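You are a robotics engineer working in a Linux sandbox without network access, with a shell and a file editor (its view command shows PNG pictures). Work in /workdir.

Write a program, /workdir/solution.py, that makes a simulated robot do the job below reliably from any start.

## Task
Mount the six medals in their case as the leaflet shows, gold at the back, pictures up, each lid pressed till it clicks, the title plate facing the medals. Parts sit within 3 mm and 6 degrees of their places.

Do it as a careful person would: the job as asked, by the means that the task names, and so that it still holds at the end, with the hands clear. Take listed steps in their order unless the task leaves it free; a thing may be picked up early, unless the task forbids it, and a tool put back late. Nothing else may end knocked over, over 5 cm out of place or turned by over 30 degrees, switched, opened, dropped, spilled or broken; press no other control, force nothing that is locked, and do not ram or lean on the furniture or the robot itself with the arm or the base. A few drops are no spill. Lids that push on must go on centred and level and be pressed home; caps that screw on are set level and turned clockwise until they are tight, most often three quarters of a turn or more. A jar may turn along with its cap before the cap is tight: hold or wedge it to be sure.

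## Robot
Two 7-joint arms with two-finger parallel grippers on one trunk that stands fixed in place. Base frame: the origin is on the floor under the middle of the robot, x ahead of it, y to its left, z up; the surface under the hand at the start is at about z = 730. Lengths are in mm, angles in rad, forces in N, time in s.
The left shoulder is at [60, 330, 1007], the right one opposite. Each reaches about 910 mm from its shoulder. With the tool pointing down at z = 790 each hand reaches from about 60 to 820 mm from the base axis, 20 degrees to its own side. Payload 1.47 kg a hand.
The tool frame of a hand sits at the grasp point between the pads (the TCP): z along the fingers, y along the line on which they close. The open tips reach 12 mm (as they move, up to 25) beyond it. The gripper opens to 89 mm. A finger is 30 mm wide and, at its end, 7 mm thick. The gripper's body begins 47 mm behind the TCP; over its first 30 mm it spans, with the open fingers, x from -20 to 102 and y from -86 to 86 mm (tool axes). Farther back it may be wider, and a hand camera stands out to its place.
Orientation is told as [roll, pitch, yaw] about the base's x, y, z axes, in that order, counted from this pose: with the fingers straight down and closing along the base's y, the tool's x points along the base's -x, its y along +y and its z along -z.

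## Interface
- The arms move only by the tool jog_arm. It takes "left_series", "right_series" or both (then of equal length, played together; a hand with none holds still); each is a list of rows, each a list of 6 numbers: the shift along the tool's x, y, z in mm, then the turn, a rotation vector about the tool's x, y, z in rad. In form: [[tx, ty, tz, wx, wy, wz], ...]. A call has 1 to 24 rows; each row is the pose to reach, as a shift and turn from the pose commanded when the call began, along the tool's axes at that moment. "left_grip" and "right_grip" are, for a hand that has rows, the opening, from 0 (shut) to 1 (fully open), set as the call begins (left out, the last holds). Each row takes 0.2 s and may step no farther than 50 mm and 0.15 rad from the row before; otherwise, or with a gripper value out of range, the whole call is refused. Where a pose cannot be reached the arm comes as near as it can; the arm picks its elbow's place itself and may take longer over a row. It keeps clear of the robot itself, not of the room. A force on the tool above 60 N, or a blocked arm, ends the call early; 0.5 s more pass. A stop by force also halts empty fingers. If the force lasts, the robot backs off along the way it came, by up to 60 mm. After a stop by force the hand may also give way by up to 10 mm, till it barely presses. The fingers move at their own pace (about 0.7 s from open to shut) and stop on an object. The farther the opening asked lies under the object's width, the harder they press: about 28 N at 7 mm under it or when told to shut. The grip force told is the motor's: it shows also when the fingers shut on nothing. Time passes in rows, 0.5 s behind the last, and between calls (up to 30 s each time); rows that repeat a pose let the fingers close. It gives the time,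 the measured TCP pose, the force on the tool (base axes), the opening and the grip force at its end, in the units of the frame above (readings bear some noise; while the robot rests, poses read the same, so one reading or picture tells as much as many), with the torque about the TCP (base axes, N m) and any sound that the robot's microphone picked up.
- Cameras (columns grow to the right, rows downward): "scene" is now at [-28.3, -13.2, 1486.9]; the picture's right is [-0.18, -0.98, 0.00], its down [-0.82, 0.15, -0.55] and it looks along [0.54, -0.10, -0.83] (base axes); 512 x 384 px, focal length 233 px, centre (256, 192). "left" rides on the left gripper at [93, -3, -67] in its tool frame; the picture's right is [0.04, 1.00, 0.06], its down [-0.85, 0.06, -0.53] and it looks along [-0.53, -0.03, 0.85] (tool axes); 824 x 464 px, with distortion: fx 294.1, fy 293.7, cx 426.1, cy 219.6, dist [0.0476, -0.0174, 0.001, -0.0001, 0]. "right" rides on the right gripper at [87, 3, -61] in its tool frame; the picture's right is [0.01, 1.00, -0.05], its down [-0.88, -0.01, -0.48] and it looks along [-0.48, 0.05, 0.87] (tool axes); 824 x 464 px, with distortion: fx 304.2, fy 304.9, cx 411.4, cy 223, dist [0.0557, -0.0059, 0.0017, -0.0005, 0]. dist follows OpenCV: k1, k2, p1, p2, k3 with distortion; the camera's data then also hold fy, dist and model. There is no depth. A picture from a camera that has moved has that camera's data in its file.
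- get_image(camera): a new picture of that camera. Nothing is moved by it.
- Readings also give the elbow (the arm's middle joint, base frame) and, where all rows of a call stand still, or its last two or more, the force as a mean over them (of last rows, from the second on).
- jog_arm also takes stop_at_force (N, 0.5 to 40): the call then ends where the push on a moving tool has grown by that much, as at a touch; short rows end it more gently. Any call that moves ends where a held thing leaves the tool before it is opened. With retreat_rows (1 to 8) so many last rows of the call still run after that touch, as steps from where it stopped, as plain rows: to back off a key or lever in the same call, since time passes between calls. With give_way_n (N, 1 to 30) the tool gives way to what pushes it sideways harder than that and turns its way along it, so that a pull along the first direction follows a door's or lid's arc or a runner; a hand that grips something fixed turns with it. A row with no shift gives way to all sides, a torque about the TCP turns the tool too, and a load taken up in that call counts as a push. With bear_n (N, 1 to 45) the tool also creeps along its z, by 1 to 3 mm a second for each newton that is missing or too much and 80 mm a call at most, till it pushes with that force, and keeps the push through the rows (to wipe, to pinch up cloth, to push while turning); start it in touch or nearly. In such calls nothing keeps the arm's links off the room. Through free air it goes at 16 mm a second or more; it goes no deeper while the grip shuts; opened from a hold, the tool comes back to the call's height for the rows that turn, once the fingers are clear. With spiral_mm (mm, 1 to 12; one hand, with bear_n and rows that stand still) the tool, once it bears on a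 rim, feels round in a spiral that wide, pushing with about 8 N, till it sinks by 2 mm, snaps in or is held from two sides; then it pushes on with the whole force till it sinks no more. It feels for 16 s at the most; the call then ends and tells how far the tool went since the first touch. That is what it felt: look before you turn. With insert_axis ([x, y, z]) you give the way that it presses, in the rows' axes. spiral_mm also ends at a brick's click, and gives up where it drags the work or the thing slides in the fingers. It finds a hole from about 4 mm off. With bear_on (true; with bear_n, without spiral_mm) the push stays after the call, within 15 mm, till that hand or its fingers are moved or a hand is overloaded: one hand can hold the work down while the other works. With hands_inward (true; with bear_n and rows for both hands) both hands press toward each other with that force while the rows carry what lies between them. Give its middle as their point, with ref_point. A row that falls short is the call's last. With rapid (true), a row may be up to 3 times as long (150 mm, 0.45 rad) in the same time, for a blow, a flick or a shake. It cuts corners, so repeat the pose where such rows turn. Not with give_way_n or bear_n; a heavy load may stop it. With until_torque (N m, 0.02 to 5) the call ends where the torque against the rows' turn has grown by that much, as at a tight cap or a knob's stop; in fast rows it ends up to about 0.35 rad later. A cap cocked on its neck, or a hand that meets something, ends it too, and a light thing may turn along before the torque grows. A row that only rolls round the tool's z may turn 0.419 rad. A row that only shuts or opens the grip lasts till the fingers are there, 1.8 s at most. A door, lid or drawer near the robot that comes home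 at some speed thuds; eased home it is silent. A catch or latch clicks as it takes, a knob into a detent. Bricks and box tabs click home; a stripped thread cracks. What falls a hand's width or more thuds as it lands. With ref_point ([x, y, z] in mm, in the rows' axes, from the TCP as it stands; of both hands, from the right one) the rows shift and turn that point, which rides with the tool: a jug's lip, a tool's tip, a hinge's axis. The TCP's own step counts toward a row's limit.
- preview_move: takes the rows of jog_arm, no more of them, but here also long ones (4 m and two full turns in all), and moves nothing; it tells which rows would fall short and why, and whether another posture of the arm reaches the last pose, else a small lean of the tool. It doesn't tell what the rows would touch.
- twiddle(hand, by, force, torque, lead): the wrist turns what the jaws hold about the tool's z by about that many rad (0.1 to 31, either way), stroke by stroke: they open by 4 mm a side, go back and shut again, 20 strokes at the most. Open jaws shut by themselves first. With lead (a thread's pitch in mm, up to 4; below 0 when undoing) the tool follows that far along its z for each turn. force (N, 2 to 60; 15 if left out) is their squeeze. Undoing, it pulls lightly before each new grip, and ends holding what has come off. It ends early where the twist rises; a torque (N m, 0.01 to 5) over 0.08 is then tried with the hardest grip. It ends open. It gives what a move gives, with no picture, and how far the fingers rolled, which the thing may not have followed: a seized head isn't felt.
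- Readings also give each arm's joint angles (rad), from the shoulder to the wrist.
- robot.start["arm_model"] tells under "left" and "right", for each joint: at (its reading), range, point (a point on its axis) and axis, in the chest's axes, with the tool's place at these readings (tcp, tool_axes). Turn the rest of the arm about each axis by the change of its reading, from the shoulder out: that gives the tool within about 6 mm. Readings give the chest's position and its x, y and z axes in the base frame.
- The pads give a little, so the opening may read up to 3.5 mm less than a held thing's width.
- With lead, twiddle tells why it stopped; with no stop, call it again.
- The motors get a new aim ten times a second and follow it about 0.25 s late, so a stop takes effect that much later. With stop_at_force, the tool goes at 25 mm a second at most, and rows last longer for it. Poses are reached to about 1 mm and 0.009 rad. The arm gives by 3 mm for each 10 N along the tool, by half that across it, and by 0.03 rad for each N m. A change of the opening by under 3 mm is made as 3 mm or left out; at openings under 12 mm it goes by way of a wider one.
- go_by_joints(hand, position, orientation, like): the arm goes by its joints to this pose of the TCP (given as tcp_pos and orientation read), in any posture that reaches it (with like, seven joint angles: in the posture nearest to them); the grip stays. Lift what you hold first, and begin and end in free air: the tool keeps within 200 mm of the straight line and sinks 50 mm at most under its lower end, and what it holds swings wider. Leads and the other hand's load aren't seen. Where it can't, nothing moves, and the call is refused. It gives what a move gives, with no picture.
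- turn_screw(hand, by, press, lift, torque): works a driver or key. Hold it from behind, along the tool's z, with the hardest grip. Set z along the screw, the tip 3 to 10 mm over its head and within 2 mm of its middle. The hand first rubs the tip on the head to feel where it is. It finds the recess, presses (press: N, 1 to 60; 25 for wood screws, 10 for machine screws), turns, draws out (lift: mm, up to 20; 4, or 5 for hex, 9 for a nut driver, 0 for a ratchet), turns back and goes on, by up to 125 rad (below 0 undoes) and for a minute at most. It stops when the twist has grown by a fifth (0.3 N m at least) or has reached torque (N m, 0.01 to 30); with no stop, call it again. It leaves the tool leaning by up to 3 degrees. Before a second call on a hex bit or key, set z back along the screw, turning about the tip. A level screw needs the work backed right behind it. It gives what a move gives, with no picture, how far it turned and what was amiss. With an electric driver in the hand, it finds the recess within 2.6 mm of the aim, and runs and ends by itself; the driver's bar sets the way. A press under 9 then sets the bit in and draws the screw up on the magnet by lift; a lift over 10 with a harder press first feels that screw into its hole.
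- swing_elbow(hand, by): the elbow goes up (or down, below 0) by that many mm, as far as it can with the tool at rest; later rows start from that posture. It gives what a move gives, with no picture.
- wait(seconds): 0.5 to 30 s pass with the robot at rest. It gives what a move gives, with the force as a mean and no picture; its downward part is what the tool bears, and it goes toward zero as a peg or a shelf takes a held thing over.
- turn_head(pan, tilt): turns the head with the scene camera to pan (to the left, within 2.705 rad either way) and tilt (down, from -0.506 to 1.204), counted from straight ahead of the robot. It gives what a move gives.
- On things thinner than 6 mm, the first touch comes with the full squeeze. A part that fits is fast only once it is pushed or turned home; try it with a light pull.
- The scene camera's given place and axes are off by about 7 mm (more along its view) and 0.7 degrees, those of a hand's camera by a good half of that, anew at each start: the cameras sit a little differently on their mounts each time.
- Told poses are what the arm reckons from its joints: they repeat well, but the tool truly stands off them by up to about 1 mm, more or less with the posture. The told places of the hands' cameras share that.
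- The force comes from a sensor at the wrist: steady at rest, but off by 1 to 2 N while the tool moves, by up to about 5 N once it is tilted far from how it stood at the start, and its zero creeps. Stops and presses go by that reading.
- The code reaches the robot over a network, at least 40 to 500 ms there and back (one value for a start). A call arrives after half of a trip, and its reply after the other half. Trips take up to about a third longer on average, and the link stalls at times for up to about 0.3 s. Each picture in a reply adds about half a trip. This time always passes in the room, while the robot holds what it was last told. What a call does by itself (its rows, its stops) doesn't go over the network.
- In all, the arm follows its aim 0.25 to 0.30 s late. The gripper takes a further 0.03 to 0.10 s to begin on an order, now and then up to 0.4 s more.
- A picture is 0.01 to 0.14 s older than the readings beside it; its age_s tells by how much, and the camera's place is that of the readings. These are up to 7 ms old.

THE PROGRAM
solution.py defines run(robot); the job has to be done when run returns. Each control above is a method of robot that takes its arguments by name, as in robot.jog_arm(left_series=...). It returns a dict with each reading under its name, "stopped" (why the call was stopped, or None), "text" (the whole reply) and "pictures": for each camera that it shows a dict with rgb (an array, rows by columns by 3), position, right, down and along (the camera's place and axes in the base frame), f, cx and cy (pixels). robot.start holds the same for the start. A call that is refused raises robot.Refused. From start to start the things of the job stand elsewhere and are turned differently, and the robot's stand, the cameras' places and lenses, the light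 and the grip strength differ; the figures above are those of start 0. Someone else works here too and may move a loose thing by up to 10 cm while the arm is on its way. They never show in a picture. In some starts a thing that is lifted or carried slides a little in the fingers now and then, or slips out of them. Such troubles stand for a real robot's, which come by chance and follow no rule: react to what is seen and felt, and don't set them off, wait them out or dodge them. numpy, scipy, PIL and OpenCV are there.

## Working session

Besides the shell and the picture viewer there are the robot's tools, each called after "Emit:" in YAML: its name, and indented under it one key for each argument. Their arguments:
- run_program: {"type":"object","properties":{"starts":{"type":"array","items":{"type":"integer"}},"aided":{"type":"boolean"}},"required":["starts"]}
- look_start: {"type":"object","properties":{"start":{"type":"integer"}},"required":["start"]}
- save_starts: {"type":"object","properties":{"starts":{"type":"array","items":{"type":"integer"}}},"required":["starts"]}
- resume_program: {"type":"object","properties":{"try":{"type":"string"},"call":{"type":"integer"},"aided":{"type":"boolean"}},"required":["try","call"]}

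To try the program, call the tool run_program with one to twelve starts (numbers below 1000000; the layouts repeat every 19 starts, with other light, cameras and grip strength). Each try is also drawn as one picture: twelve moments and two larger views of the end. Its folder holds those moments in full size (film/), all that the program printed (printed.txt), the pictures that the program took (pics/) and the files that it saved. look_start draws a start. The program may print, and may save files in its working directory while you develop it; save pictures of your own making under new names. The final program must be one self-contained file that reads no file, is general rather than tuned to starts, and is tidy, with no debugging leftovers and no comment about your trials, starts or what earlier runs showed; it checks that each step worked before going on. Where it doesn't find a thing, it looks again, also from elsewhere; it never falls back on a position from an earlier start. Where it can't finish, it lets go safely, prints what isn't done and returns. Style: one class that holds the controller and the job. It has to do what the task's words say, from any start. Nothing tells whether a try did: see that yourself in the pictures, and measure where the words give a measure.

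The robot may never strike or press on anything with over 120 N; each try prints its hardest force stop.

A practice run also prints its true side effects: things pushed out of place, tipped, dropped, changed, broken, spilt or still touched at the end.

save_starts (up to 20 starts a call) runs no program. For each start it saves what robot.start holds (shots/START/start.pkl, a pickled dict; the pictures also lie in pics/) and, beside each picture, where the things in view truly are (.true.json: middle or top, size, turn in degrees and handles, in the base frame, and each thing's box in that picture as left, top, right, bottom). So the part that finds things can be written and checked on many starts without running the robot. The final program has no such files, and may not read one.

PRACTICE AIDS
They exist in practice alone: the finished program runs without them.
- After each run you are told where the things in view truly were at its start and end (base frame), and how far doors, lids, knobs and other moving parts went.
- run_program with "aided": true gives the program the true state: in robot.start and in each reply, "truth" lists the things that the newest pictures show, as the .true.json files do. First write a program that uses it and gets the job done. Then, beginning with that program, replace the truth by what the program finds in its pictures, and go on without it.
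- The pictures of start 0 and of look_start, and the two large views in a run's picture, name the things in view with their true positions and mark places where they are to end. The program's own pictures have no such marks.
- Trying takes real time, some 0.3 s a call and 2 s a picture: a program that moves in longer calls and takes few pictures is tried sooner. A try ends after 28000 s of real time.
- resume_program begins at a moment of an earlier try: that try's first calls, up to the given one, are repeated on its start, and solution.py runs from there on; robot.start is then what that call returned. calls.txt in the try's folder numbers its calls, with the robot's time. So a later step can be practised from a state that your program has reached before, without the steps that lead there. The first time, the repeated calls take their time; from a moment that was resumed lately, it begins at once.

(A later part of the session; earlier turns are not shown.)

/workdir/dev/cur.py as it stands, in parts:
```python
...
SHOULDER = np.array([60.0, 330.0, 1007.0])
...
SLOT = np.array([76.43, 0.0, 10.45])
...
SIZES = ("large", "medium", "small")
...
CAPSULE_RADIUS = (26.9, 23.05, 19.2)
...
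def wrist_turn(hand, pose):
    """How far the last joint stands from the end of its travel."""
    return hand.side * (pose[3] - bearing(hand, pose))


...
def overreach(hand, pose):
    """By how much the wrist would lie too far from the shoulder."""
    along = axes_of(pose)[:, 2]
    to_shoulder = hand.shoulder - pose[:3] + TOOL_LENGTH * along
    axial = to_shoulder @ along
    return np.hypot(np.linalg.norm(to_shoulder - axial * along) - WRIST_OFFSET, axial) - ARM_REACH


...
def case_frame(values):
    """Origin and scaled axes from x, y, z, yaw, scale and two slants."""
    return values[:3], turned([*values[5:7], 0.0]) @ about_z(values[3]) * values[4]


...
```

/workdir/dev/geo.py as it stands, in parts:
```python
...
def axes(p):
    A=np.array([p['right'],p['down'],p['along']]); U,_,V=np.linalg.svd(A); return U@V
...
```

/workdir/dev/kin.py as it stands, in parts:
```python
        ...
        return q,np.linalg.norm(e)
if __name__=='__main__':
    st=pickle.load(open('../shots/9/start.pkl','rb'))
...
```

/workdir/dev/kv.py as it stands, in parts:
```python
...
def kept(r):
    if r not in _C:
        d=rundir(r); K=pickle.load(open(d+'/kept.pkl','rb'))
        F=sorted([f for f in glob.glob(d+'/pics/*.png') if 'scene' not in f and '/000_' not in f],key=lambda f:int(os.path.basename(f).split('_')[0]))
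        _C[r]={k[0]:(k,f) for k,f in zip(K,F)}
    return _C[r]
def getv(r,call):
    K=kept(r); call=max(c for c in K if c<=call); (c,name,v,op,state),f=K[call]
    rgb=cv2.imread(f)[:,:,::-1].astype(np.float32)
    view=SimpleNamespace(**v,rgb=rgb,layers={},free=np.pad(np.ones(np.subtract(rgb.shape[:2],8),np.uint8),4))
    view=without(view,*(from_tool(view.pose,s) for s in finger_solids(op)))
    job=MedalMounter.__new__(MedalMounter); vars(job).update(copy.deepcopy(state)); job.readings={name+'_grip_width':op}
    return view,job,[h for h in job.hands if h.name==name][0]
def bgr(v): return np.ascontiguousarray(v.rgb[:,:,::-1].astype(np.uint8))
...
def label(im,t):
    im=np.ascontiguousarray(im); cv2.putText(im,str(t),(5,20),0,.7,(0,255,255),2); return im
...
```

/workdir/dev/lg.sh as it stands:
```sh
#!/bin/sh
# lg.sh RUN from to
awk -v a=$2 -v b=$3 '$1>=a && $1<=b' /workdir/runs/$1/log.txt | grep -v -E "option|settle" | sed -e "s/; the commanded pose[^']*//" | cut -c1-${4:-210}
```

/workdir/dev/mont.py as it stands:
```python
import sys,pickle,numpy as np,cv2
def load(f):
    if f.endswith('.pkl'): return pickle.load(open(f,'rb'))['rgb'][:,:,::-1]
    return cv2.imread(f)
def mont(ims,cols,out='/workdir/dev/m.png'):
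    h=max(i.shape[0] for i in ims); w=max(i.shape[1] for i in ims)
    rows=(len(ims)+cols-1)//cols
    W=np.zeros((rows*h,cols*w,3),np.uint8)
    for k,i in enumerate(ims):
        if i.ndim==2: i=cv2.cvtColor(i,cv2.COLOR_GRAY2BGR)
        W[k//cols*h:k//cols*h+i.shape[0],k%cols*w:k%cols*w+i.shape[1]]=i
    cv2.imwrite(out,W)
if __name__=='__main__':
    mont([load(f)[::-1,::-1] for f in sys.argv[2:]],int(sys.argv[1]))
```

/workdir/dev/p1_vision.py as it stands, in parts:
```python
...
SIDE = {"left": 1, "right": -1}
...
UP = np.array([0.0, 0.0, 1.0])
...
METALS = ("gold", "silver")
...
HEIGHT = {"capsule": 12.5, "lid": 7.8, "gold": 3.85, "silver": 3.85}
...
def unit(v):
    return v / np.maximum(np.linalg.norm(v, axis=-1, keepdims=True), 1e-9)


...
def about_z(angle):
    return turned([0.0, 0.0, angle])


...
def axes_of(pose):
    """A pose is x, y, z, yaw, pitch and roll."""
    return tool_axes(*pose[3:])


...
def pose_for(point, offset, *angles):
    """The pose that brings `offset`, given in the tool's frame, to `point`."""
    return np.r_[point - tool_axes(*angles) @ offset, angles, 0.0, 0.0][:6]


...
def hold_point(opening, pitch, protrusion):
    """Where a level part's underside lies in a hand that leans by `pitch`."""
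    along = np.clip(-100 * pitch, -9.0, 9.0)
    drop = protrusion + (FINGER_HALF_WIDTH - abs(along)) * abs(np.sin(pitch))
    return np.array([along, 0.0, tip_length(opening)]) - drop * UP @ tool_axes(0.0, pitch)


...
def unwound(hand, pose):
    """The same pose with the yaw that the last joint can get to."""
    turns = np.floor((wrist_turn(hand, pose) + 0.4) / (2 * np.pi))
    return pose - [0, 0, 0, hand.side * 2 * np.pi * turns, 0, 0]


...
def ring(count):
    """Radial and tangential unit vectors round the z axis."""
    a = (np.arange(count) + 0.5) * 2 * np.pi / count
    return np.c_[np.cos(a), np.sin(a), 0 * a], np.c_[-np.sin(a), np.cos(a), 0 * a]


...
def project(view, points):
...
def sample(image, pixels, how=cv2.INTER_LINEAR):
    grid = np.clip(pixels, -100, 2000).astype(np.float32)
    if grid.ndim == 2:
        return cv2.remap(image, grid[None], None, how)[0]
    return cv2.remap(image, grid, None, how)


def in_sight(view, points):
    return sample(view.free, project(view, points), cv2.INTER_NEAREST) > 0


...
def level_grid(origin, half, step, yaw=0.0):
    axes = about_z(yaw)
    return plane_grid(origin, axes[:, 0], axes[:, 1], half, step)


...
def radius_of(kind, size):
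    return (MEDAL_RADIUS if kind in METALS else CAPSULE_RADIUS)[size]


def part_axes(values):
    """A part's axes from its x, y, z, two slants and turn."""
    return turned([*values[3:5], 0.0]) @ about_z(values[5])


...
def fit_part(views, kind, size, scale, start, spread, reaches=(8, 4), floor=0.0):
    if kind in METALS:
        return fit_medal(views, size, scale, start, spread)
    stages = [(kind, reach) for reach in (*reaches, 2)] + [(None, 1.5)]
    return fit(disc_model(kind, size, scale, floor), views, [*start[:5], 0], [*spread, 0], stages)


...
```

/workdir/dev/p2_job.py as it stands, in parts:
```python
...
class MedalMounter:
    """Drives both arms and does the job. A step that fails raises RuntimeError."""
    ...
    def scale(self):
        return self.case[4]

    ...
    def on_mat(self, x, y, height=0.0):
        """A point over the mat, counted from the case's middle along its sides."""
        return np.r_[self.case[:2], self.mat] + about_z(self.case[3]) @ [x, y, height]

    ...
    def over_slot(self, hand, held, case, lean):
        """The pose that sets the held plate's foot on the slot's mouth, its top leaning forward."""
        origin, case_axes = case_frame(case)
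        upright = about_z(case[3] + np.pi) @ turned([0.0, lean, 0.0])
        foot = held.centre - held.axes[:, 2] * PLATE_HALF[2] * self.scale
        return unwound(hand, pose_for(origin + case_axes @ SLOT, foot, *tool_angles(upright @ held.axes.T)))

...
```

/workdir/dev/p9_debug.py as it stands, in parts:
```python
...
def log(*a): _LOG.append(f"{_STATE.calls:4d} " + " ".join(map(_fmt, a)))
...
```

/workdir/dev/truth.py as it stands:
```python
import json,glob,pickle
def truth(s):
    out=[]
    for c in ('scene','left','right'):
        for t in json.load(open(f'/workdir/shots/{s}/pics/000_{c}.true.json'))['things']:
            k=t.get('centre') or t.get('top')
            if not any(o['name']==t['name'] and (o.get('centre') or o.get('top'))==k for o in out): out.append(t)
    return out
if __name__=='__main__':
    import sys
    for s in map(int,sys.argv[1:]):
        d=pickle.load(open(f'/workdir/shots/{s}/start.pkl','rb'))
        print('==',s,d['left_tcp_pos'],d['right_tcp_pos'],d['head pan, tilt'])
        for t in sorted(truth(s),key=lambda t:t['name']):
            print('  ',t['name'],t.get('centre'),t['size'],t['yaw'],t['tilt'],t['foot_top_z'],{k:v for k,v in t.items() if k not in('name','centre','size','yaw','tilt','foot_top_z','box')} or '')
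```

View /workdir/dev/m.png

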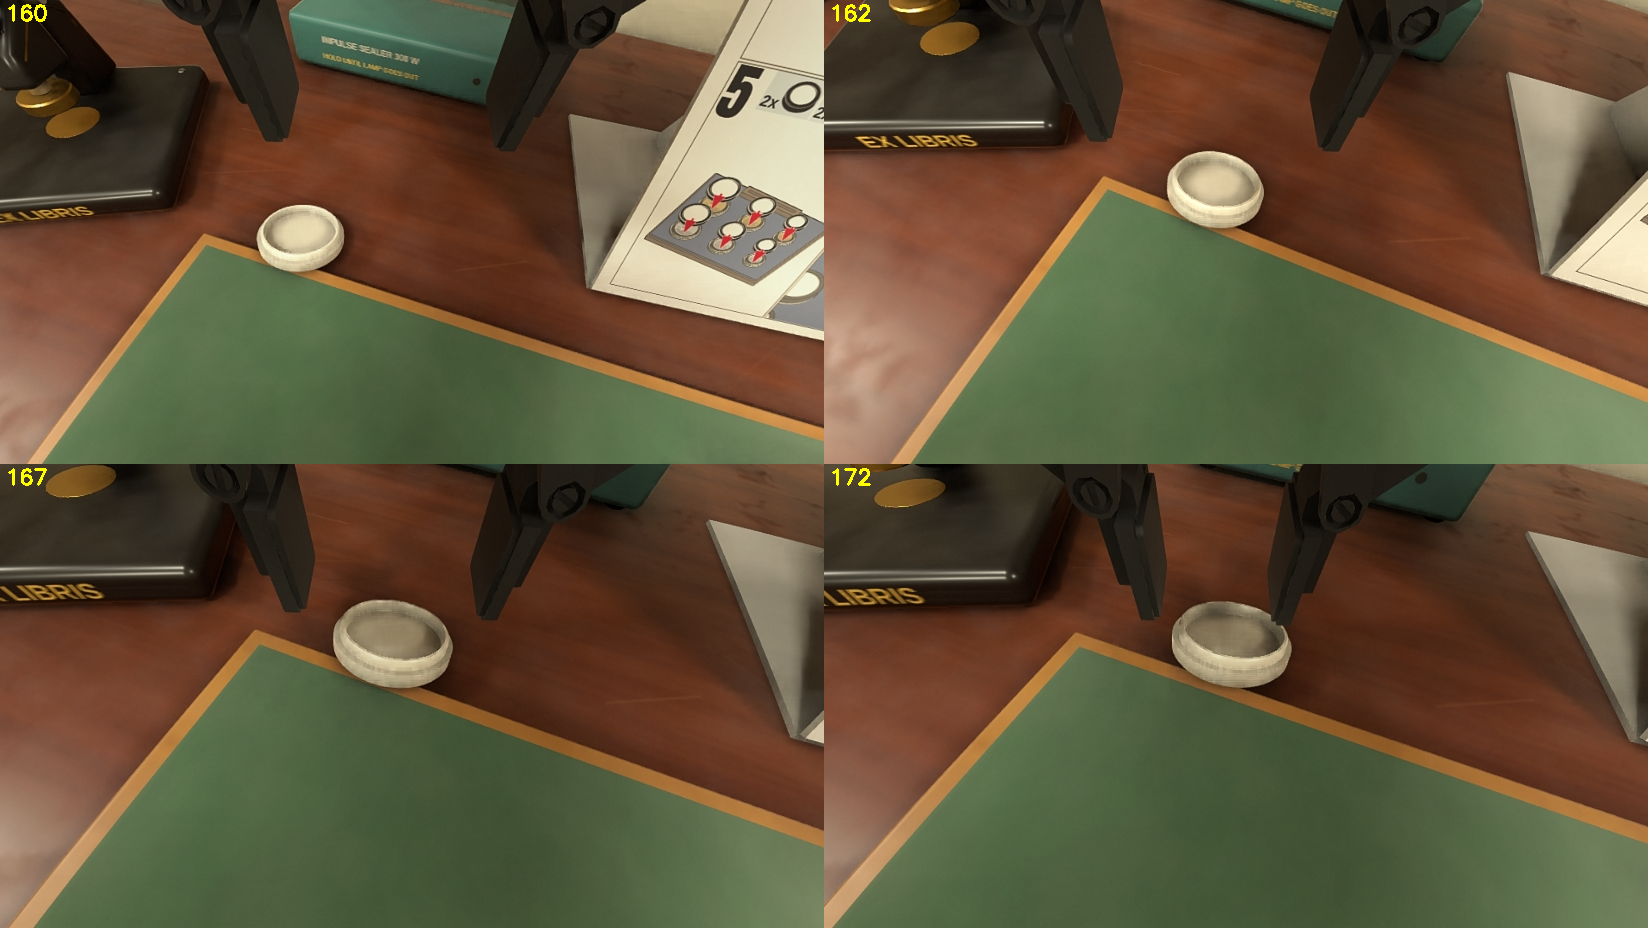

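```bash
cd /workdir/dev; python3 - <<'E'
from kv import *
import glob
fs=sorted(glob.glob('../runs/009_start6/film/*.png')); im=cv2.imread(fs[0]); print(im.shape,[os.path.basename(f) for f in fs])
h,w=im.shape[:2]
mont([label(cv2.resize(cv2.imread(f)[int(h*.15):int(h*.7),:int(w*.6)],(400,275)),os.path.basename(f)[3:-4]) for f in fs],4)
E
sed -n '24p;32p;160p;172p;185p;201p;228p' ../runs/009_start6/calls.txt
```

```text
(400, 640, 3) ['00_0s.png', '01_33s.png', '02_90s.png', '03_133s.png', '04_186s.png', '05_266s.png', '06_413s.png', '07_569s.png', '08_703s.png', '09_825s.png', '10_1019s.png', '11_1162s.png']
24 45.8 s get_image
32 62.0 s go_by_joints
160 280.4 s get_image
172 299.6 s get_image
185 321.2 s get_image
201 352.9 s get_image
228 400.8 s jog_arm
```

View /workdir/dev/m.png

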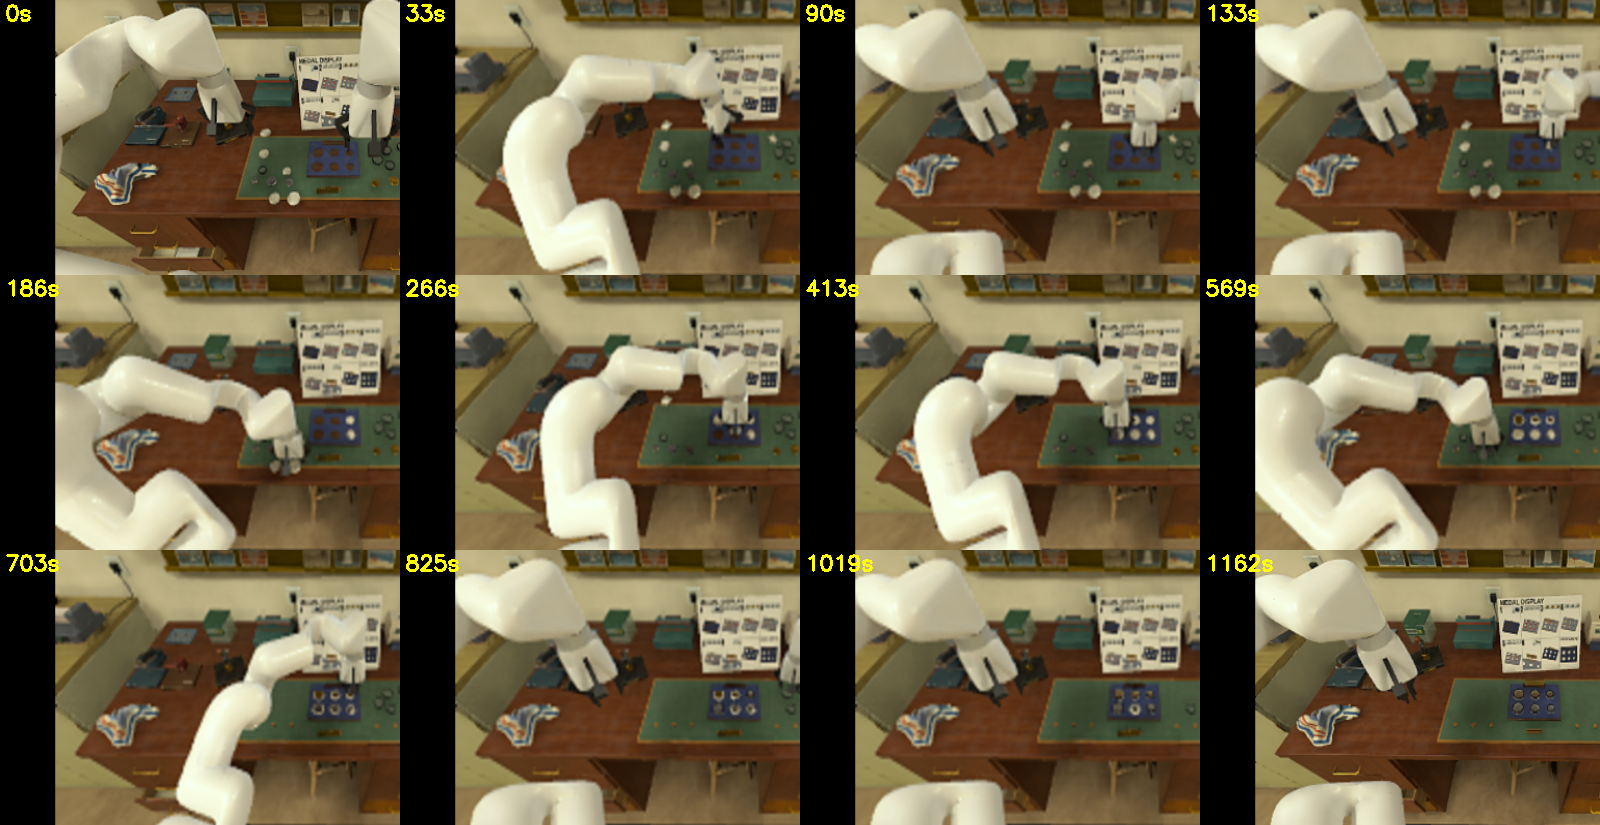

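```bash
cd /workdir/dev; ./lg.sh 009_start6 612 670 170 | grep -v -E "disc|case"; awk '$1>=590' ../runs/009_start6/calls.txt | grep -v jog_arm | tr '\n' ';'; python3 - <<'E'
from kv import *
K=kept('009_start6'); cs=[c for c in sorted(K) if c>592]
for c in cs: print(c,K[c][0][1][0],K[c][0][2]['pose'].round(1),end='; ')
E
```

```text
 614   seated? lid (silver 1) [0.11 0.03 1.32] [-0.00 -0.01 0.00] 0.92
 617   lid top 1.65 0.00
 618       TRUE medium capsule [573.0, 0.0, 768.0] -93.00 0
 618   pressed 12 0.80 [-2.0, -2.2, 12.1] False
 619   pressed 20 0.37 [-5.2, -5.6, 20.1] False
 620       <jog_arm> ['heard: snap']
 620       TRUE medium silver medal [573.0, 1.0, 770.0] -92.00 0
 620   pressed 30 -0.80 [-9.2, -9.9, 30.5] True
 623       TRUE medium capsule lid [572.0, -1.0, 773.0] -99.00 0
 623   seated? lid (silver 1) [-0.22 0.21 0.20] [-0.00 -0.00 0.00] 0.92
 636 plate [462.77 27.39 766.18 0.000 -0.005 0.058] 0.82 [2.35 -0.40]
 638 pick plate left [462.77 27.39 792.34 1.628 0.000 0.000] [0.03 -0.26 0.00 0.000 0.003 -0.006] 0.78
 644   gripped 3.60 23.80 [0.3, -0.4, 0.1] [-0.60 -0.03 -0.54 -0.000 0.003 0.005]
 645       TRUE title plate [463.0, 28.0, 785.0] 93.00 0
 646       TRUE title plate [530.0, 3.0, 808.0] -90.00 1
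 647       TRUE title plate [692.0, 2.0, 807.0] -90.00 2
 648   held plate [0.36 -0.09 -0.00 -0.000 0.000 -0.000] 0.62
 649       TRUE title plate [691.0, 2.0, 796.0] -90.00 2
 654       TRUE title plate [692.0, 2.0, 784.0] -90.00 2
 654   landed plate 0.03 [-0.41 -0.13 9.00 -0.002 -0.007 0.004] [0.3, -0.4, 0.5] [0.15, 0.03, -0.01]
 655   pushed plate [-0.81 -0.13 9.10 -0.002 -0.005 0.004] [0.2, -0.5, 0.7]
591 1031.6 s go_by_joints;593 1034.9 s get_image;595 1037.3 s get_image;598 1044.2 s get_image;606 1060.4 s get_image;614 1073.2 s get_image;623 1091.0 s get_image;626 1097.0 s go_by_joints;628 1100.7 s get_image;630 1103.2 s get_image;632 1107.5 s get_image;634 1110.2 s get_image;636 1112.7 s get_image;638 1114.9 s get_image;648 1135.7 s get_image;658 1153.5 s get_image;661 1161.9 s go_by_joints;593 r [ 596.5 -203.2  860.5   -0.1    0.    -0. ]; 595 r [ 586.4 -258.5  821.    -0.2    0.    -0. ]; 598 r [ 586.8 -259.   792.1   -2.1    0.    -0. ]; 606 r [572.6  -0.5 816.2  -0.   -0.   -0. ]; 614 r [572.   -0.7 820.3  -0.   -0.   -0. ]; 623 r [572.2  -0.5 811.9  -0.   -0.   -0. ]; 628 l [416.3  20.9 904.3  -0.   -0.2   0. ]; 630 l [506.4  20.4 914.1   0.    0.3  -0. ]; 632 l [458.2 -23.  914.    1.4   0.   -0. ]; 634 l [536.8  32.4 856.8   1.6   0.    0. ]; 636 l [387.1  23.8 856.2   1.6   0.   -0. ]; 638 l [462.3  28.2 837.8   1.6   0.    0. ]; 648 l [690.9   3.3 831.    4.7  -0.    0. ]; 658 l [691.3   3.8 833.1   4.7  -0.    0. ]; 
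```

```bash
cd /workdir/dev; tail -8 ../runs/009_start6/calls.txt | tr '\n' ';'; python3 - <<'E'
from kv import *
a=cv2.imread('../runs/009_start6/film.png')[600:]
v,j,h=getv('009_start6',638); v2,j,h=getv('009_start6',628)
top=np.hstack([cv2.resize(label(bgr(x)[::-1,::-1],n),(640,360)) for x,n in ((v2,628),(v,638))])
cv2.imwrite('m.png',np.vstack([top,a]))
E
```

```text
654 1147.2 s jog_arm;655 1149.5 s jog_arm;656 1151.3 s jog_arm;657 1153.3 s jog_arm;658 1153.5 s get_image;659 1154.9 s jog_arm;660 1156.7 s jog_arm;661 1161.9 s go_by_joints;
```

View /workdir/dev/m.png

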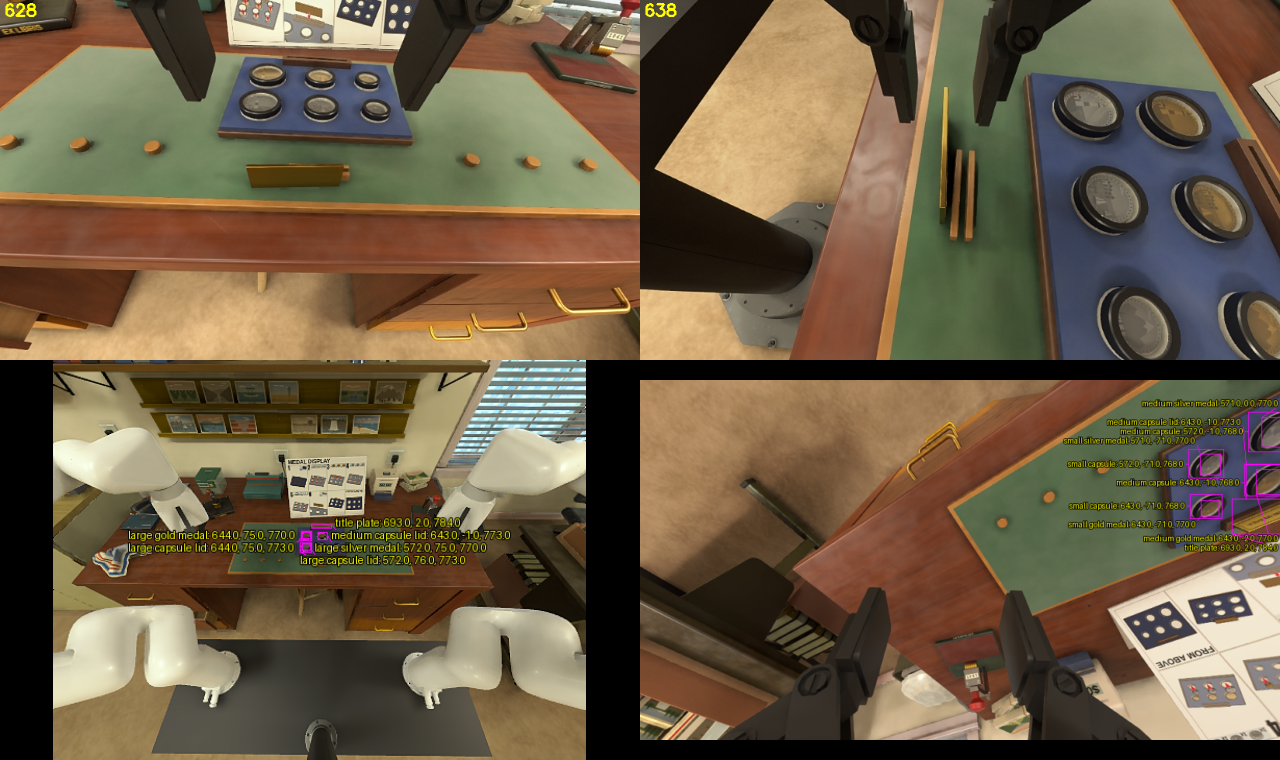

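```bash
cd /workdir/dev; python3 - <<'E'
from kv import *
ims=[]
for c in (160,628,630,632,634,638):
    v,j,h=getv('009_start6',c)
    g=level_grid(np.array([820,450,j.mat-5]),(200,200),1.5)
    ims.append(label(sample(bgr(v),project(v,g))*(((g-v.eye)@v.axes[2])>0)[...,None].astype(np.uint8),c))
import glob
fs=sorted(glob.glob('../runs/009_start6/film/*.png'))
for i in (0,1,8,9,10,11): ims.append(label(cv2.resize(cv2.imread(fs[i])[100:190,170:260],(267,267),interpolation=cv2.INTER_CUBIC),os.path.basename(fs[i])[3:-4]))
mont(ims,6)
E
```

```text
(no output)
```

View /workdir/dev/m.png

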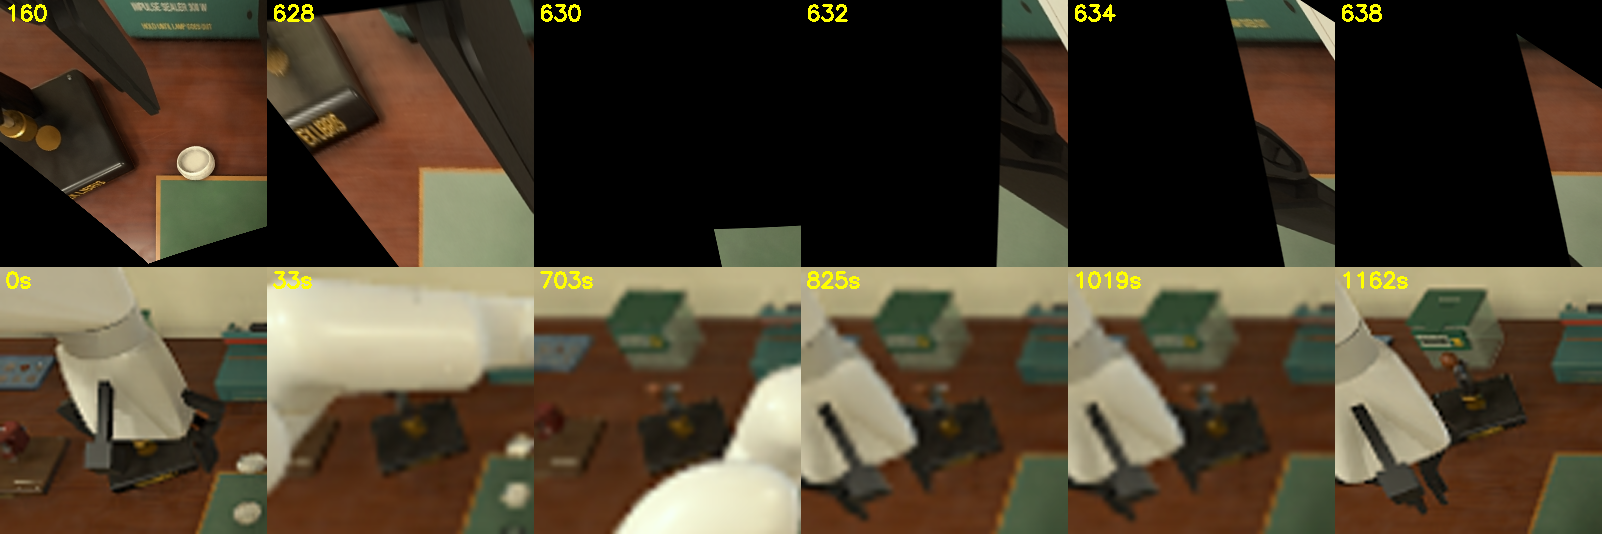

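```bash
cd /workdir/dev; python3 - <<'E'
from kv import *
ims=[]
for c in sorted(kept('009_start6')):
    if c<172: continue
    v,j,h=getv('009_start6',c)
    g=level_grid(np.array([820,450,j.mat-5]),(150,150),2)
    if in_sight(v,g)[40:110,30:100].mean()>.6 and (g[75,75]-v.eye)@v.axes[2]>50:
        ims.append(label(sample(bgr(v),project(v,g)),f'{c}{h.name[0]}'))
mont(ims[:50],10)
E
```

```text
(no output)
```

View /workdir/dev/m.png

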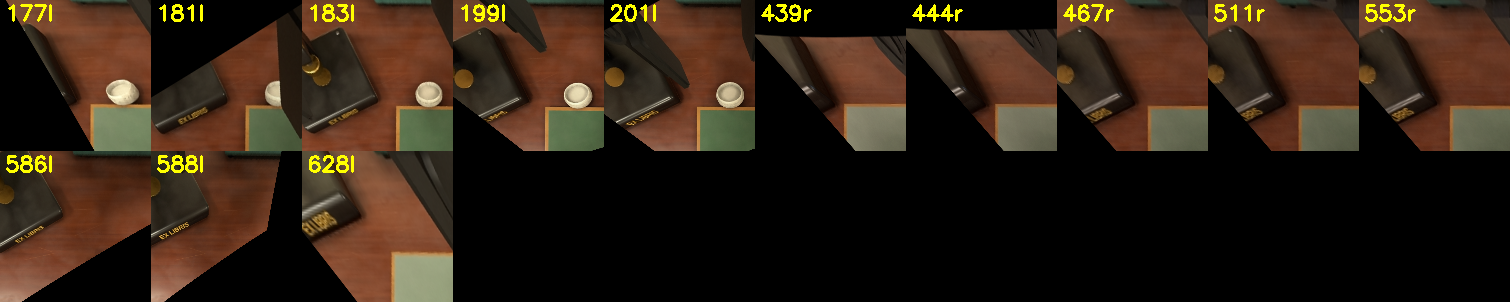

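```bash
cd /workdir/dev; python3 - <<'E'
from kv import *
import re,glob
for f in sorted(glob.glob('../runs/00[89]*/log.txt')):
    for l in open(f):
        if ' inspect ' in l:
            v=[np.array(x.split(),float) for x in re.findall(r'\[([^\]]*)\]',l)]
            k=l.split()[2:4]; k2=re.findall(r'kind=(\w+) size=(\d)',l); sc=re.findall(r'score=([-\d.]+)',l)
            if len(v)<2 or np.linalg.norm((v[0]-v[1])[:2])>7 or tuple(k)!=k2[0] or float(sc[0])<.8: print(f[8:19],l.split()[0],k,v[0].round(),k2,v[1:2],sc)
    print(f[8:19],'weak discs',[ (l.split('[')[1].split(']')[0].split()[:2], l.split('(')[1][:-2]) for l in open(f) if ' disc ' in l and '(' in l and int(l.split()[0])<60 and .5<float(l.split()[-1][:-1])<.75])
ims=[]
for r in ('008_start1','008_start7','009_start3','009_start5','009_start6','009_start9','009_start10'):
    v,j,h=getv(r,60); g=level_grid(j.on_mat(0,0),(280,520),2.5,j.case[3]); acc=np.zeros(g.shape);w=np.zeros(g.shape[:2]); P=[]
    for c in (24,26,28,30,50,52,54,56):
        v,_,h=getv(r,c); ww=in_sight(v,g)*unit(v.eye-g)[...,2]**12; acc+=sample(bgr(v),project(v,g))*ww[...,None]; w+=ww
    im=(acc/np.maximum(w,1e-9)[...,None]).astype(np.float32)
    b,gg,rr=cv2.split(im); m=(gg>rr*1.0).astype(np.uint8); n,lab,st,_=cv2.connectedComponentsWithStats(cv2.morphologyEx(m,cv2.MORPH_OPEN,np.ones((3,3)))); k=1+st[1:,4].argmax()
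    loc=((g-j.on_mat(0,0))@about_z(j.case[3]))[lab==k][:,:2]/j.scale; print(r,j.scale.round(3),loc.min(0),loc.max(0),cv2.minAreaRect(loc.astype(np.float32)))
    ims.append(label(im.astype(np.uint8),r[4:]))
mont(ims,3)
E
```

```text
008_start1/ weak discs []
008_start7/ 205 ['capsule', '2'] [602. 319. 751.] [('capsule', '2')] [array([602.4 , 319.12, 749.86])] ['0.79']
008_start7/ 227 ['capsule', '2'] [ 296. -200.  752.] [] [] []
008_start7/ weak discs [(['601.42', '319.11'], 'capsule 2 0.73')]
009_start0/ weak discs []
009_start10 174 ['capsule', '1'] [573. 362. 744.] [('capsule', '1')] [array([573.34, 361.99, 743.1 ])] ['0.74']
009_start10 196 ['capsule', '0'] [470. 462. 743.] [('capsule', '0')] [array([470.84, 461.35, 743.78])] ['0.79']
009_start10 594 ['lid', '1'] [751. 628. 744.] [] [] []
009_start10 weak discs [(['572.79', '362.91'], 'capsule 1 0.74'), (['534.80', '395.81'], 'lid 2 0.73'), (['470.80', '461.81'], 'capsule 0 0.64'), (['682.79', '395.91'], 'lid 0 0.73')]
009_start11 weak discs []
009_start14 weak discs []
009_start18 weak discs []
009_start2/ weak discs []
009_start3/ 134 ['capsule', '0'] [512. 388. 737.] [('capsule', '0')] [array([512.02, 386.95, 737.89])] ['0.76']
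009_start3/ 157 ['capsule', '1'] [411. 357. 738.] [('capsule', '1')] [array([411.29, 357.18, 737.9 ])] ['0.76']
009_start3/ 180 ['capsule', '2'] [647. 396. 739.] [('capsule', '2')] [array([648.53, 397.31, 737.6 ])] ['0.74']
009_start3/ weak discs [(['511.56', '386.84'], 'capsule 0 0.73'), (['460.64', '367.70'], 'gold 2 0.70'), (['648.56', '397.84'], 'capsule 2 0.71')]
009_start4/ weak discs []
009_start5/ 269 ['gold', '0'] [ 457. -294.  744.] [('lid', '0')] [array([ 469.14, -285.71,  737.02])] ['0.52']
009_start5/ 294 ['gold', '0'] [ 468. -284.  741.] [('gold', '0')] [array([ 468.12, -284.5 ,  742.35])] ['0.70']
009_start5/ weak discs [(['411.95', '136.32'], 'capsule 2 0.71'), (['424.11', '356.24'], 'capsule 0 0.66'), (['644.96', '367.24'], 'capsule 2 0.74')]
009_start6/ 588 ['lid', '1'] [804. 548. 757.] [] [] []
009_start6/ weak discs []
009_start8/ weak discs []
009_start9/ 173 ['capsule', '1'] [484. 327. 754.] [('capsule', '1')] [array([483.69, 326.6 , 754.01])] ['0.79']
009_start9/ 217 ['capsule', '0'] [773. 363. 755.] [('capsule', '0')] [array([773.47, 362.82, 754.36])] ['0.78']
009_start9/ weak discs [(['483.78', '326.89'], 'capsule 1 0.74'), (['773.69', '363.61'], 'capsule 0 0.72')]
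008_start1 1.006 [-178.875 -414.891] [129.188 414.891] ((-24.843795776367188, 0.0), (829.7823486328125, 308.06292724609375), 90.0)
008_start7 1.001 [-179.774 -414.479] [129.837 414.479] ((-24.9686279296875, 0.0), (828.958740234375, 309.611083984375), 90.0)
009_start3 0.965 [-178.683 -416.926] [132.07  416.926] ((-23.306411743164062, 0.0), (833.851806640625, 310.752197265625), 90.0)
009_start5 0.974 [-182.248 -415.833] [130.91  415.833] ((-25.254501342773438, -0.044921875), (312.20306396484375, 832.827880859375), 0.23102977871894836)
009_start6 0.963 [-179.1   -415.304] [132.378 415.304] ((-23.360824584960938, -6.103515625e-05), (311.47760009765625, 830.60693359375), 0.0)
009_start9 1.006 [-178.946 -415.056] [131.724 417.541] ((-23.6109619140625, 1.242645263671875), (310.67034912109375, 832.5965576171875), 0.0)
009_start10 0.965 [-181.425 -427.645] [132.181 414.686] ((-24.12957763671875, -6.333465576171875), (312.0833740234375, 842.895263671875), 0.18785399198532104)
```

View /workdir/dev/m.png

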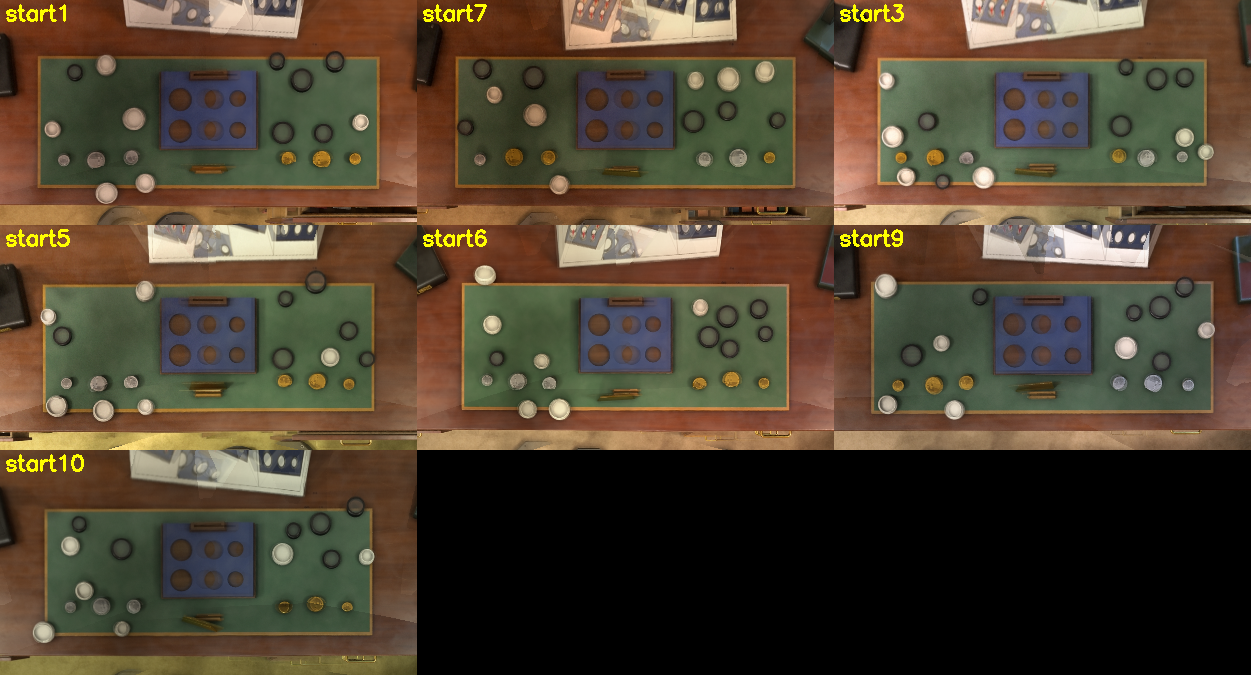

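```bash
cd /workdir/dev
cat > lay.py <<'E'
from cur import *
from truth import truth
def layout(s):
    T=truth(s); M=np.array([t['centre'] for t in T if 'medal' in t['name']])
    sc=np.mean([t['size'][0]/(2*CAPSULE_RADIUS[SIZES.index(t['name'].split()[0])]) for t in T if 'capsule' in t['name']])
    return T,M,sc
def case_of(s):
    T,M,sc=layout(s)
    k=np.polyfit(M[:,1],M[:,0],1)[0]; yaw=-np.arctan(k); R=about_z(yaw); L=M@R
    mid=[t['centre'] for t in T if 'plate' in t['name']]; mid=(np.array(mid[0])@R)[1] if mid else L[:,1].mean()
    ys=[l[1]-np.sign(l[1]-mid)*{'medium':193,'large':276,'small':358}[t['name'].split()[0]]*sc for l,t in zip(L,[t for t in T if 'medal' in t['name']])]
    c=R@[L[:,0].mean()+118*sc,np.mean(ys),L[:,2].mean()+(17.3-10.5)*sc]
    return np.r_[c,yaw,sc,0,0]
if __name__=='__main__':
    for s in range(19):
        c=case_of(s); o,a=case_frame(c); slot=o+a@SLOT
        print(s,len(layout(s)[1]),c[:5].round(2),'slot',slot[:2].round(),[int(np.linalg.norm((slot-SHOULDER*[1,k,1])[:2])) for k in (1,-1)])
    h=SimpleNamespace(side=-1,shoulder=SHOULDER*[1,-1,1])
    for yaw in (-3.257,-2.98,-2.84,-2.3): print(overreach(h,np.array([571,135,816,yaw,-.16,0])),wrist_turn(h,np.array([571,135,816,yaw,-.16,0])))
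E
python3 lay.py; cat kin.py
```

```text
0 6 [ 507.02 -148.41  759.73   -0.05    0.99] slot [ 583. -153.] [711, 551]
1 6 [559.44 -17.25 758.83  -0.04   1.  ] slot [636. -20.] [674, 654]
2 6 [518.34 111.24 755.54   0.08   0.96] slot [592. 117.] [572, 694]
3 6 [564.31  14.7  748.59  -0.03   0.97] slot [638.  13.] [659, 672]
4 6 [651.38 111.12 763.79   0.07   1.  ] slot [728. 116.] [700, 803]
5 6 [580.91 -26.56 751.59  -0.04   0.97] slot [655. -30.] [695, 666]
6 6 [619.16   3.55 766.54  -0.01   0.96] slot [693.   3.] [712, 714]
7 6 [557.3   -7.86 761.79  -0.02   1.  ] slot [634. -10.] [666, 656]
8 6 [674.09 -92.5  756.54  -0.09   0.96] slot [747. -99.] [810, 725]
9 6 [696.55 -37.77 764.83   0.12   1.  ] slot [773. -29.] [798, 773]
10 6 [645.82  50.33 753.54  -0.01   0.96] slot [719.  50.] [716, 760]
11 6 [652.51  -1.96 753.94   0.01   1.02] slot [730.  -1.] [747, 746]
12 6 [540.5   80.61 764.79   0.05   1.  ] slot [617.  85.] [608, 694]
13 6 [ 639.3  -117.97  754.59   -0.03    0.97] slot [ 713. -120.] [793, 686]
14 6 [668.74   1.21 767.73   0.12   0.99] slot [744.  10.] [755, 763]
15 6 [580.   105.17 759.65   0.08   0.98] slot [654. 111.] [633, 740]
16 6 [ 666.59 -103.14  754.48   -0.04    0.95] slot [ 739. -106.] [807, 715]
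17 6 [602.69 -47.82 764.73  -0.     0.99] slot [678. -48.] [724, 679]
18 6 [585.52 -13.31 756.59   0.     0.97] slot [660. -13.] [690, 678]
6.735750887337076 3.995301867598318
13.978477559026487 3.718301867598318
16.69036359663164 3.5783018675983183
20.22359494668467 3.038301867598318
import numpy as np, pickle
from scipy.spatial.transform import Rotation as Rot
from base import ori
class Arm:
    def __init__(s,start,h):
        m=start['arm_model'][h]; c=np.array(start['chest position']); A=np.array(start['chest axes']).T
        s.q0=np.array(m['at']); s.lim=np.array(m['range']); s.pt=np.array(m['point'])@A.T+c
        s.ax=np.array(m['axis'])@A.T; s.ax/=np.linalg.norm(s.ax,axis=1)[:,None]
        s.tcp=A@m['tcp']+c; s.R=A@np.array(m['tool_axes']).T
    def fk(s,q):
        R=np.eye(3); t=np.zeros(3); P=[];W=[]
        Rs=Rot.from_rotvec(s.ax*(q-s.q0)[:,None]).as_matrix()
        for i in range(7):
            P.append(R@s.pt[i]+t); W.append(R@s.ax[i])
            t=t+R@(s.pt[i]-Rs[i]@s.pt[i]); R=R@Rs[i]
        return R@s.tcp+t,R@s.R,np.array(P),np.array(W)
    def ik(s,P,R,q=None):
        q=np.array(s.q0 if q is None else q)
        for i in range(150):
            p,r,pt,w=s.fk(q)
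            e=np.r_[P-p,300*Rot.from_matrix(R@r.T).as_rotvec()]
            if np.linalg.norm(e)<.2: break
            J=np.r_[np.cross(w,p-pt).T,300*w.T]
            dq=J.T@np.linalg.solve(J@J.T+100*np.eye(6),e); dq*=min(1,.2/abs(dq).max())
            q=np.clip(q+dq,s.lim[:,0],s.lim[:,1])
        return q,np.linalg.norm(e)
if __name__=='__main__':
    st=pickle.load(open('../shots/9/start.pkl','rb'))
    for h in('left','right'):
        a=Arm(st,h); print(a.q0,a.pt.round(),a.tcp, np.linalg.norm(a.pt[3]-a.pt[0]),np.linalg.norm(a.pt[4]-a.pt[3]))
    for s in range(19):
        d=pickle.load(open(f'../shots/{s}/start.pkl','rb')); print(s,d['chest position'],d['left_tcp_pos'],d['left_joint angles'],d['right_tcp_pos'],d['right_joint angles'],d['left_orientation'][2],d['right_orientation'][2])
        for h in('left','right'):
            p=d['pictures'][h]; R=ori(d[h+'_orientation'][2]); print('     ',(R.T@(p['position']-d[h+'_tcp_pos'])).round(),(R.T@p['along']).round(2),p['f'],p['dist'],end='')
        print()
```

```bash
cd /workdir/dev; cat > t15.py <<'E'
from lay import *
def job_of(s):
    j=MedalMounter.__new__(MedalMounter); j.case=case_of(s)
    try: j.mat=j.case[2]-17.3*j.case[4]
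    except AttributeError: pass
    j.hands=[SimpleNamespace(name=n,side=k,shoulder=SHOULDER*[1,k,1],parked=True) for n,k in SIDE.items()]
    return j
if __name__=='__main__':
  for s in (9,14,11,8,6):
    j=job_of(s); t=[t for t in truth(s) if 'plate' in t['name']][0]
    plate=np.r_[t['centre'],0,0,np.radians(t['yaw']-90)]; axes=part_axes(plate); foot=plate[:3]-17.3*j.scale*UP
    for hand,q in product(j.hands,(1,-1)):
        row=[]
        for pitch in (-.6,-.3,0,.3,.6,.9):
            best=None
            for along in (0,28,-28):
                pose=unwound(hand,pose_for(foot+along*axes[:,1],hold_point(4.,pitch,18),plate[5]+q*np.pi/2,pitch))
                held=SimpleNamespace(centre=(plate[:3]-pose[:3])@axes_of(pose),axes=axes_of(pose).T@axes)
                e=[j.over_slot(hand,held,j.case,l) for l in (0,.1)]
                r=(round(overreach(hand,e[0])),round(overreach(hand,e[1])),round(overreach(hand,pose)))
                best=min(best or r,r)
            row.append(best)
        print(s,hand.name[0],q,'w%.1f>%.1f'%(wrist_turn(hand,pose),wrist_turn(hand,e[0])),row)
E
python3 t15.py
```

```text
9 l 1 w2.4>5.3 [(5, -17, 53), (36, 12, -13), (71, 47, -71), (113, 89, -122), (161, 140, -166), (207, 191, -193)]
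9 l -1 w5.6>2.1 [(161, 140, -166), (113, 89, -122), (71, 47, -71), (36, 12, -13), (5, -17, 53), (-14, -31, 116)]
9 r 1 w5.0>1.9 [(104, 80, -157), (76, 48, -142), (55, 27, -119), (40, 12, -87), (30, 6, -47), (30, 10, -22)]
9 r -1 w1.8>5.0 [(30, 6, -47), (40, 12, -87), (55, 27, -119), (76, 48, -142), (104, 80, -157), (133, 115, -159)]
14 l 1 w2.5>5.3 [(-33, -55, 22), (-4, -29, -50), (30, 4, -114), (69, 45, -170), (116, 95, -221), (161, 144, -250)]
14 l -1 w5.7>2.1 [(116, 95, -221), (69, 45, -170), (30, 4, -114), (-4, -29, -50), (-33, -55, 22), (-49, -67, 89)]
14 r 1 w5.0>1.9 [(101, 78, -195), (69, 42, -183), (43, 16, -161), (24, -3, -132), (10, -14, -92), (6, -14, -50)]
14 r -1 w1.8>5.1 [(10, -14, -92), (24, -3, -132), (43, 16, -161), (69, 42, -183), (101, 78, -195), (134, 116, -194)]
11 l 1 w2.3>5.2 [(-26, -49, -31), (-4, -30, -93), (23, -3, -146), (57, 32, -191), (99, 76, -228), (140, 123, -247)]
11 l -1 w5.5>2.0 [(99, 76, -228), (57, 32, -191), (23, -3, -146), (-4, -30, -93), (-26, -49, -31), (-36, -55, 29)]
11 r 1 w5.3>2.0 [(95, 73, -241), (55, 30, -210), (23, -4, -170), (-4, -30, -121), (-24, -47, -63), (-33, -51, -6)]
11 r -1 w2.1>5.2 [(-24, -47, -63), (-4, -30, -121), (23, -4, -170), (55, 30, -210), (95, 73, -241), (135, 118, -256)]
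8 l 1 w2.2>5.2 [(34, 11, 35), (57, 31, -22), (85, 59, -70), (120, 94, -111), (161, 139, -145), (201, 184, -163)]
8 l -1 w5.4>2.0 [(161, 139, -145), (120, 94, -111), (85, 59, -70), (57, 31, -22), (34, 11, 35), (22, 4, 90)]
8 r 1 w5.3>2.0 [(70, 47, -229), (32, 6, -200), (2, -25, -162), (-21, -48, -116), (-39, -62, -60), (-45, -64, -6)]
8 r -1 w2.1>5.2 [(-39, -62, -60), (-21, -48, -116), (2, -25, -162), (32, 6, -200), (70, 47, -229), (108, 91, -242)]
6 l 1 w2.3>5.2 [(-61, -84, -76), (-39, -65, -138), (-11, -38, -191), (23, -3, -236), (64, 42, -273), (105, 88, -292)]
6 l -1 w5.5>2.0 [(64, 42, -273), (23, -3, -236), (-11, -38, -191), (-39, -65, -138), (-61, -84, -76), (-72, -90, -16)]
6 r 1 w5.4>2.1 [(69, 47, -238), (27, 1, -201), (-9, -35, -157), (-38, -64, -106), (-62, -85, -45), (-74, -92, 13)]
6 r -1 w2.2>5.3 [(-62, -85, -45), (-38, -64, -106), (-9, -35, -157), (27, 1, -201), (69, 47, -238), (112, 95, -256)]
```

```bash
cd /workdir/dev; cat > t16.py <<'E'
from kv import *
from truth import truth
import collections
rows=[]
for r in ('008_start1','008_start7','009_start0','009_start4','009_start3','009_start5','009_start6','009_start9','009_start10'):
    T=truth(int(r[9:])); K=kept(r)
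    for c in (24,26,28,30,50,52,54,56):
        if c not in K: continue
        v,j,h=getv(r,c)
        for t in T:
            if 'plate' in t['name']: continue
            w=t['name'].split(); size=SIZES.index(w[0]); kind='lid' if 'lid' in w else w[1]
            p=np.array(t['centre']); rad=radius_of(kind,size)*j.scale
            if unit(v.eye-p)[2]<.7 or not in_sight(v,p+(rad+10)*ring(16)[0]).all(): continue
            f=fit_part([v],kind,size,j.scale,[*p,0,0],[3,3,.5,.2,.2],(4,3)); p=f.values[:3]+UP*HEIGHT[kind]/2*j.scale
            col=lambda R:np.log(np.median(sample(v.rgb,project(v,p+R*ring(40)[0])),axis=0)+4)
            rows.append((r,c,kind,size,f.score,col(.6*rad),col(rad-2.8),col(rad+10),col(rad*.88)))
pickle.dump(rows,open('ident.pkl','wb'))
for k in ('capsule','lid','gold','silver'):
    R=[x for x in rows if x[2]==k]; pc=lambda a:np.percentile(a,[0,2,10,50,90,98,100]).round(2)
    print(k,len(R),'score',pc([x[4] for x in R]),'\n   rim-ground',pc([(x[6]-x[7]).mean() for x in R]),'rim-face',pc([(x[6]-x[5]).mean() for x in R]))
    if k in METALS: print('   g-b face',pc([x[5][1]-x[5][2] for x in R]),'now',pc([x[5][1]-x[5][2]-.7*(x[7][1]-x[7][2])-.35 for x in R]),'\n   rim',pc([x[8][1]-x[8][2]-.7*(x[7][1]-x[7][2])-.35 for x in R]))
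E
python3 t16.py
```

```text
capsule 113 score [0.63 0.65 0.7  0.79 0.89 0.91 0.93] 
   rim-ground [0.46 0.48 0.6  0.78 0.92 1.   1.03] rim-face [-0.28 -0.23 -0.17 -0.01  0.1   0.14  0.17]
lid 52 score [0.85 0.88 0.94 0.97 0.99 0.99 0.99] 
   rim-ground [-0.9  -0.89 -0.85 -0.74 -0.56 -0.4  -0.38] rim-face [-1.02 -0.98 -0.87 -0.7  -0.56 -0.51 -0.45]
gold 48 score [0.69 0.77 0.82 0.89 0.94 0.94 0.94] 
   rim-ground [-0.45 -0.41 -0.32  0.02  0.3   0.51  0.57] rim-face [0.03 0.08 0.12 0.16 0.22 0.27 0.3 ]
   g-b face [0.8  0.82 0.89 1.06 1.4  1.61 1.77] now [0.21 0.26 0.34 0.47 0.78 1.05 1.13] 
   rim [0.19 0.2  0.25 0.35 0.64 0.78 0.88]
silver 65 score [0.61 0.68 0.77 0.89 0.94 0.94 0.94] 
   rim-ground [0.02 0.11 0.23 0.48 0.84 0.95 1.03] rim-face [0.06 0.07 0.08 0.14 0.18 0.2  0.22]
   g-b face [-0.09 -0.08  0.01  0.12  0.18  0.21  0.24] now [-0.62 -0.58 -0.53 -0.46 -0.42 -0.37 -0.37] 
   rim [-0.62 -0.59 -0.53 -0.47 -0.43 -0.38 -0.36]
```

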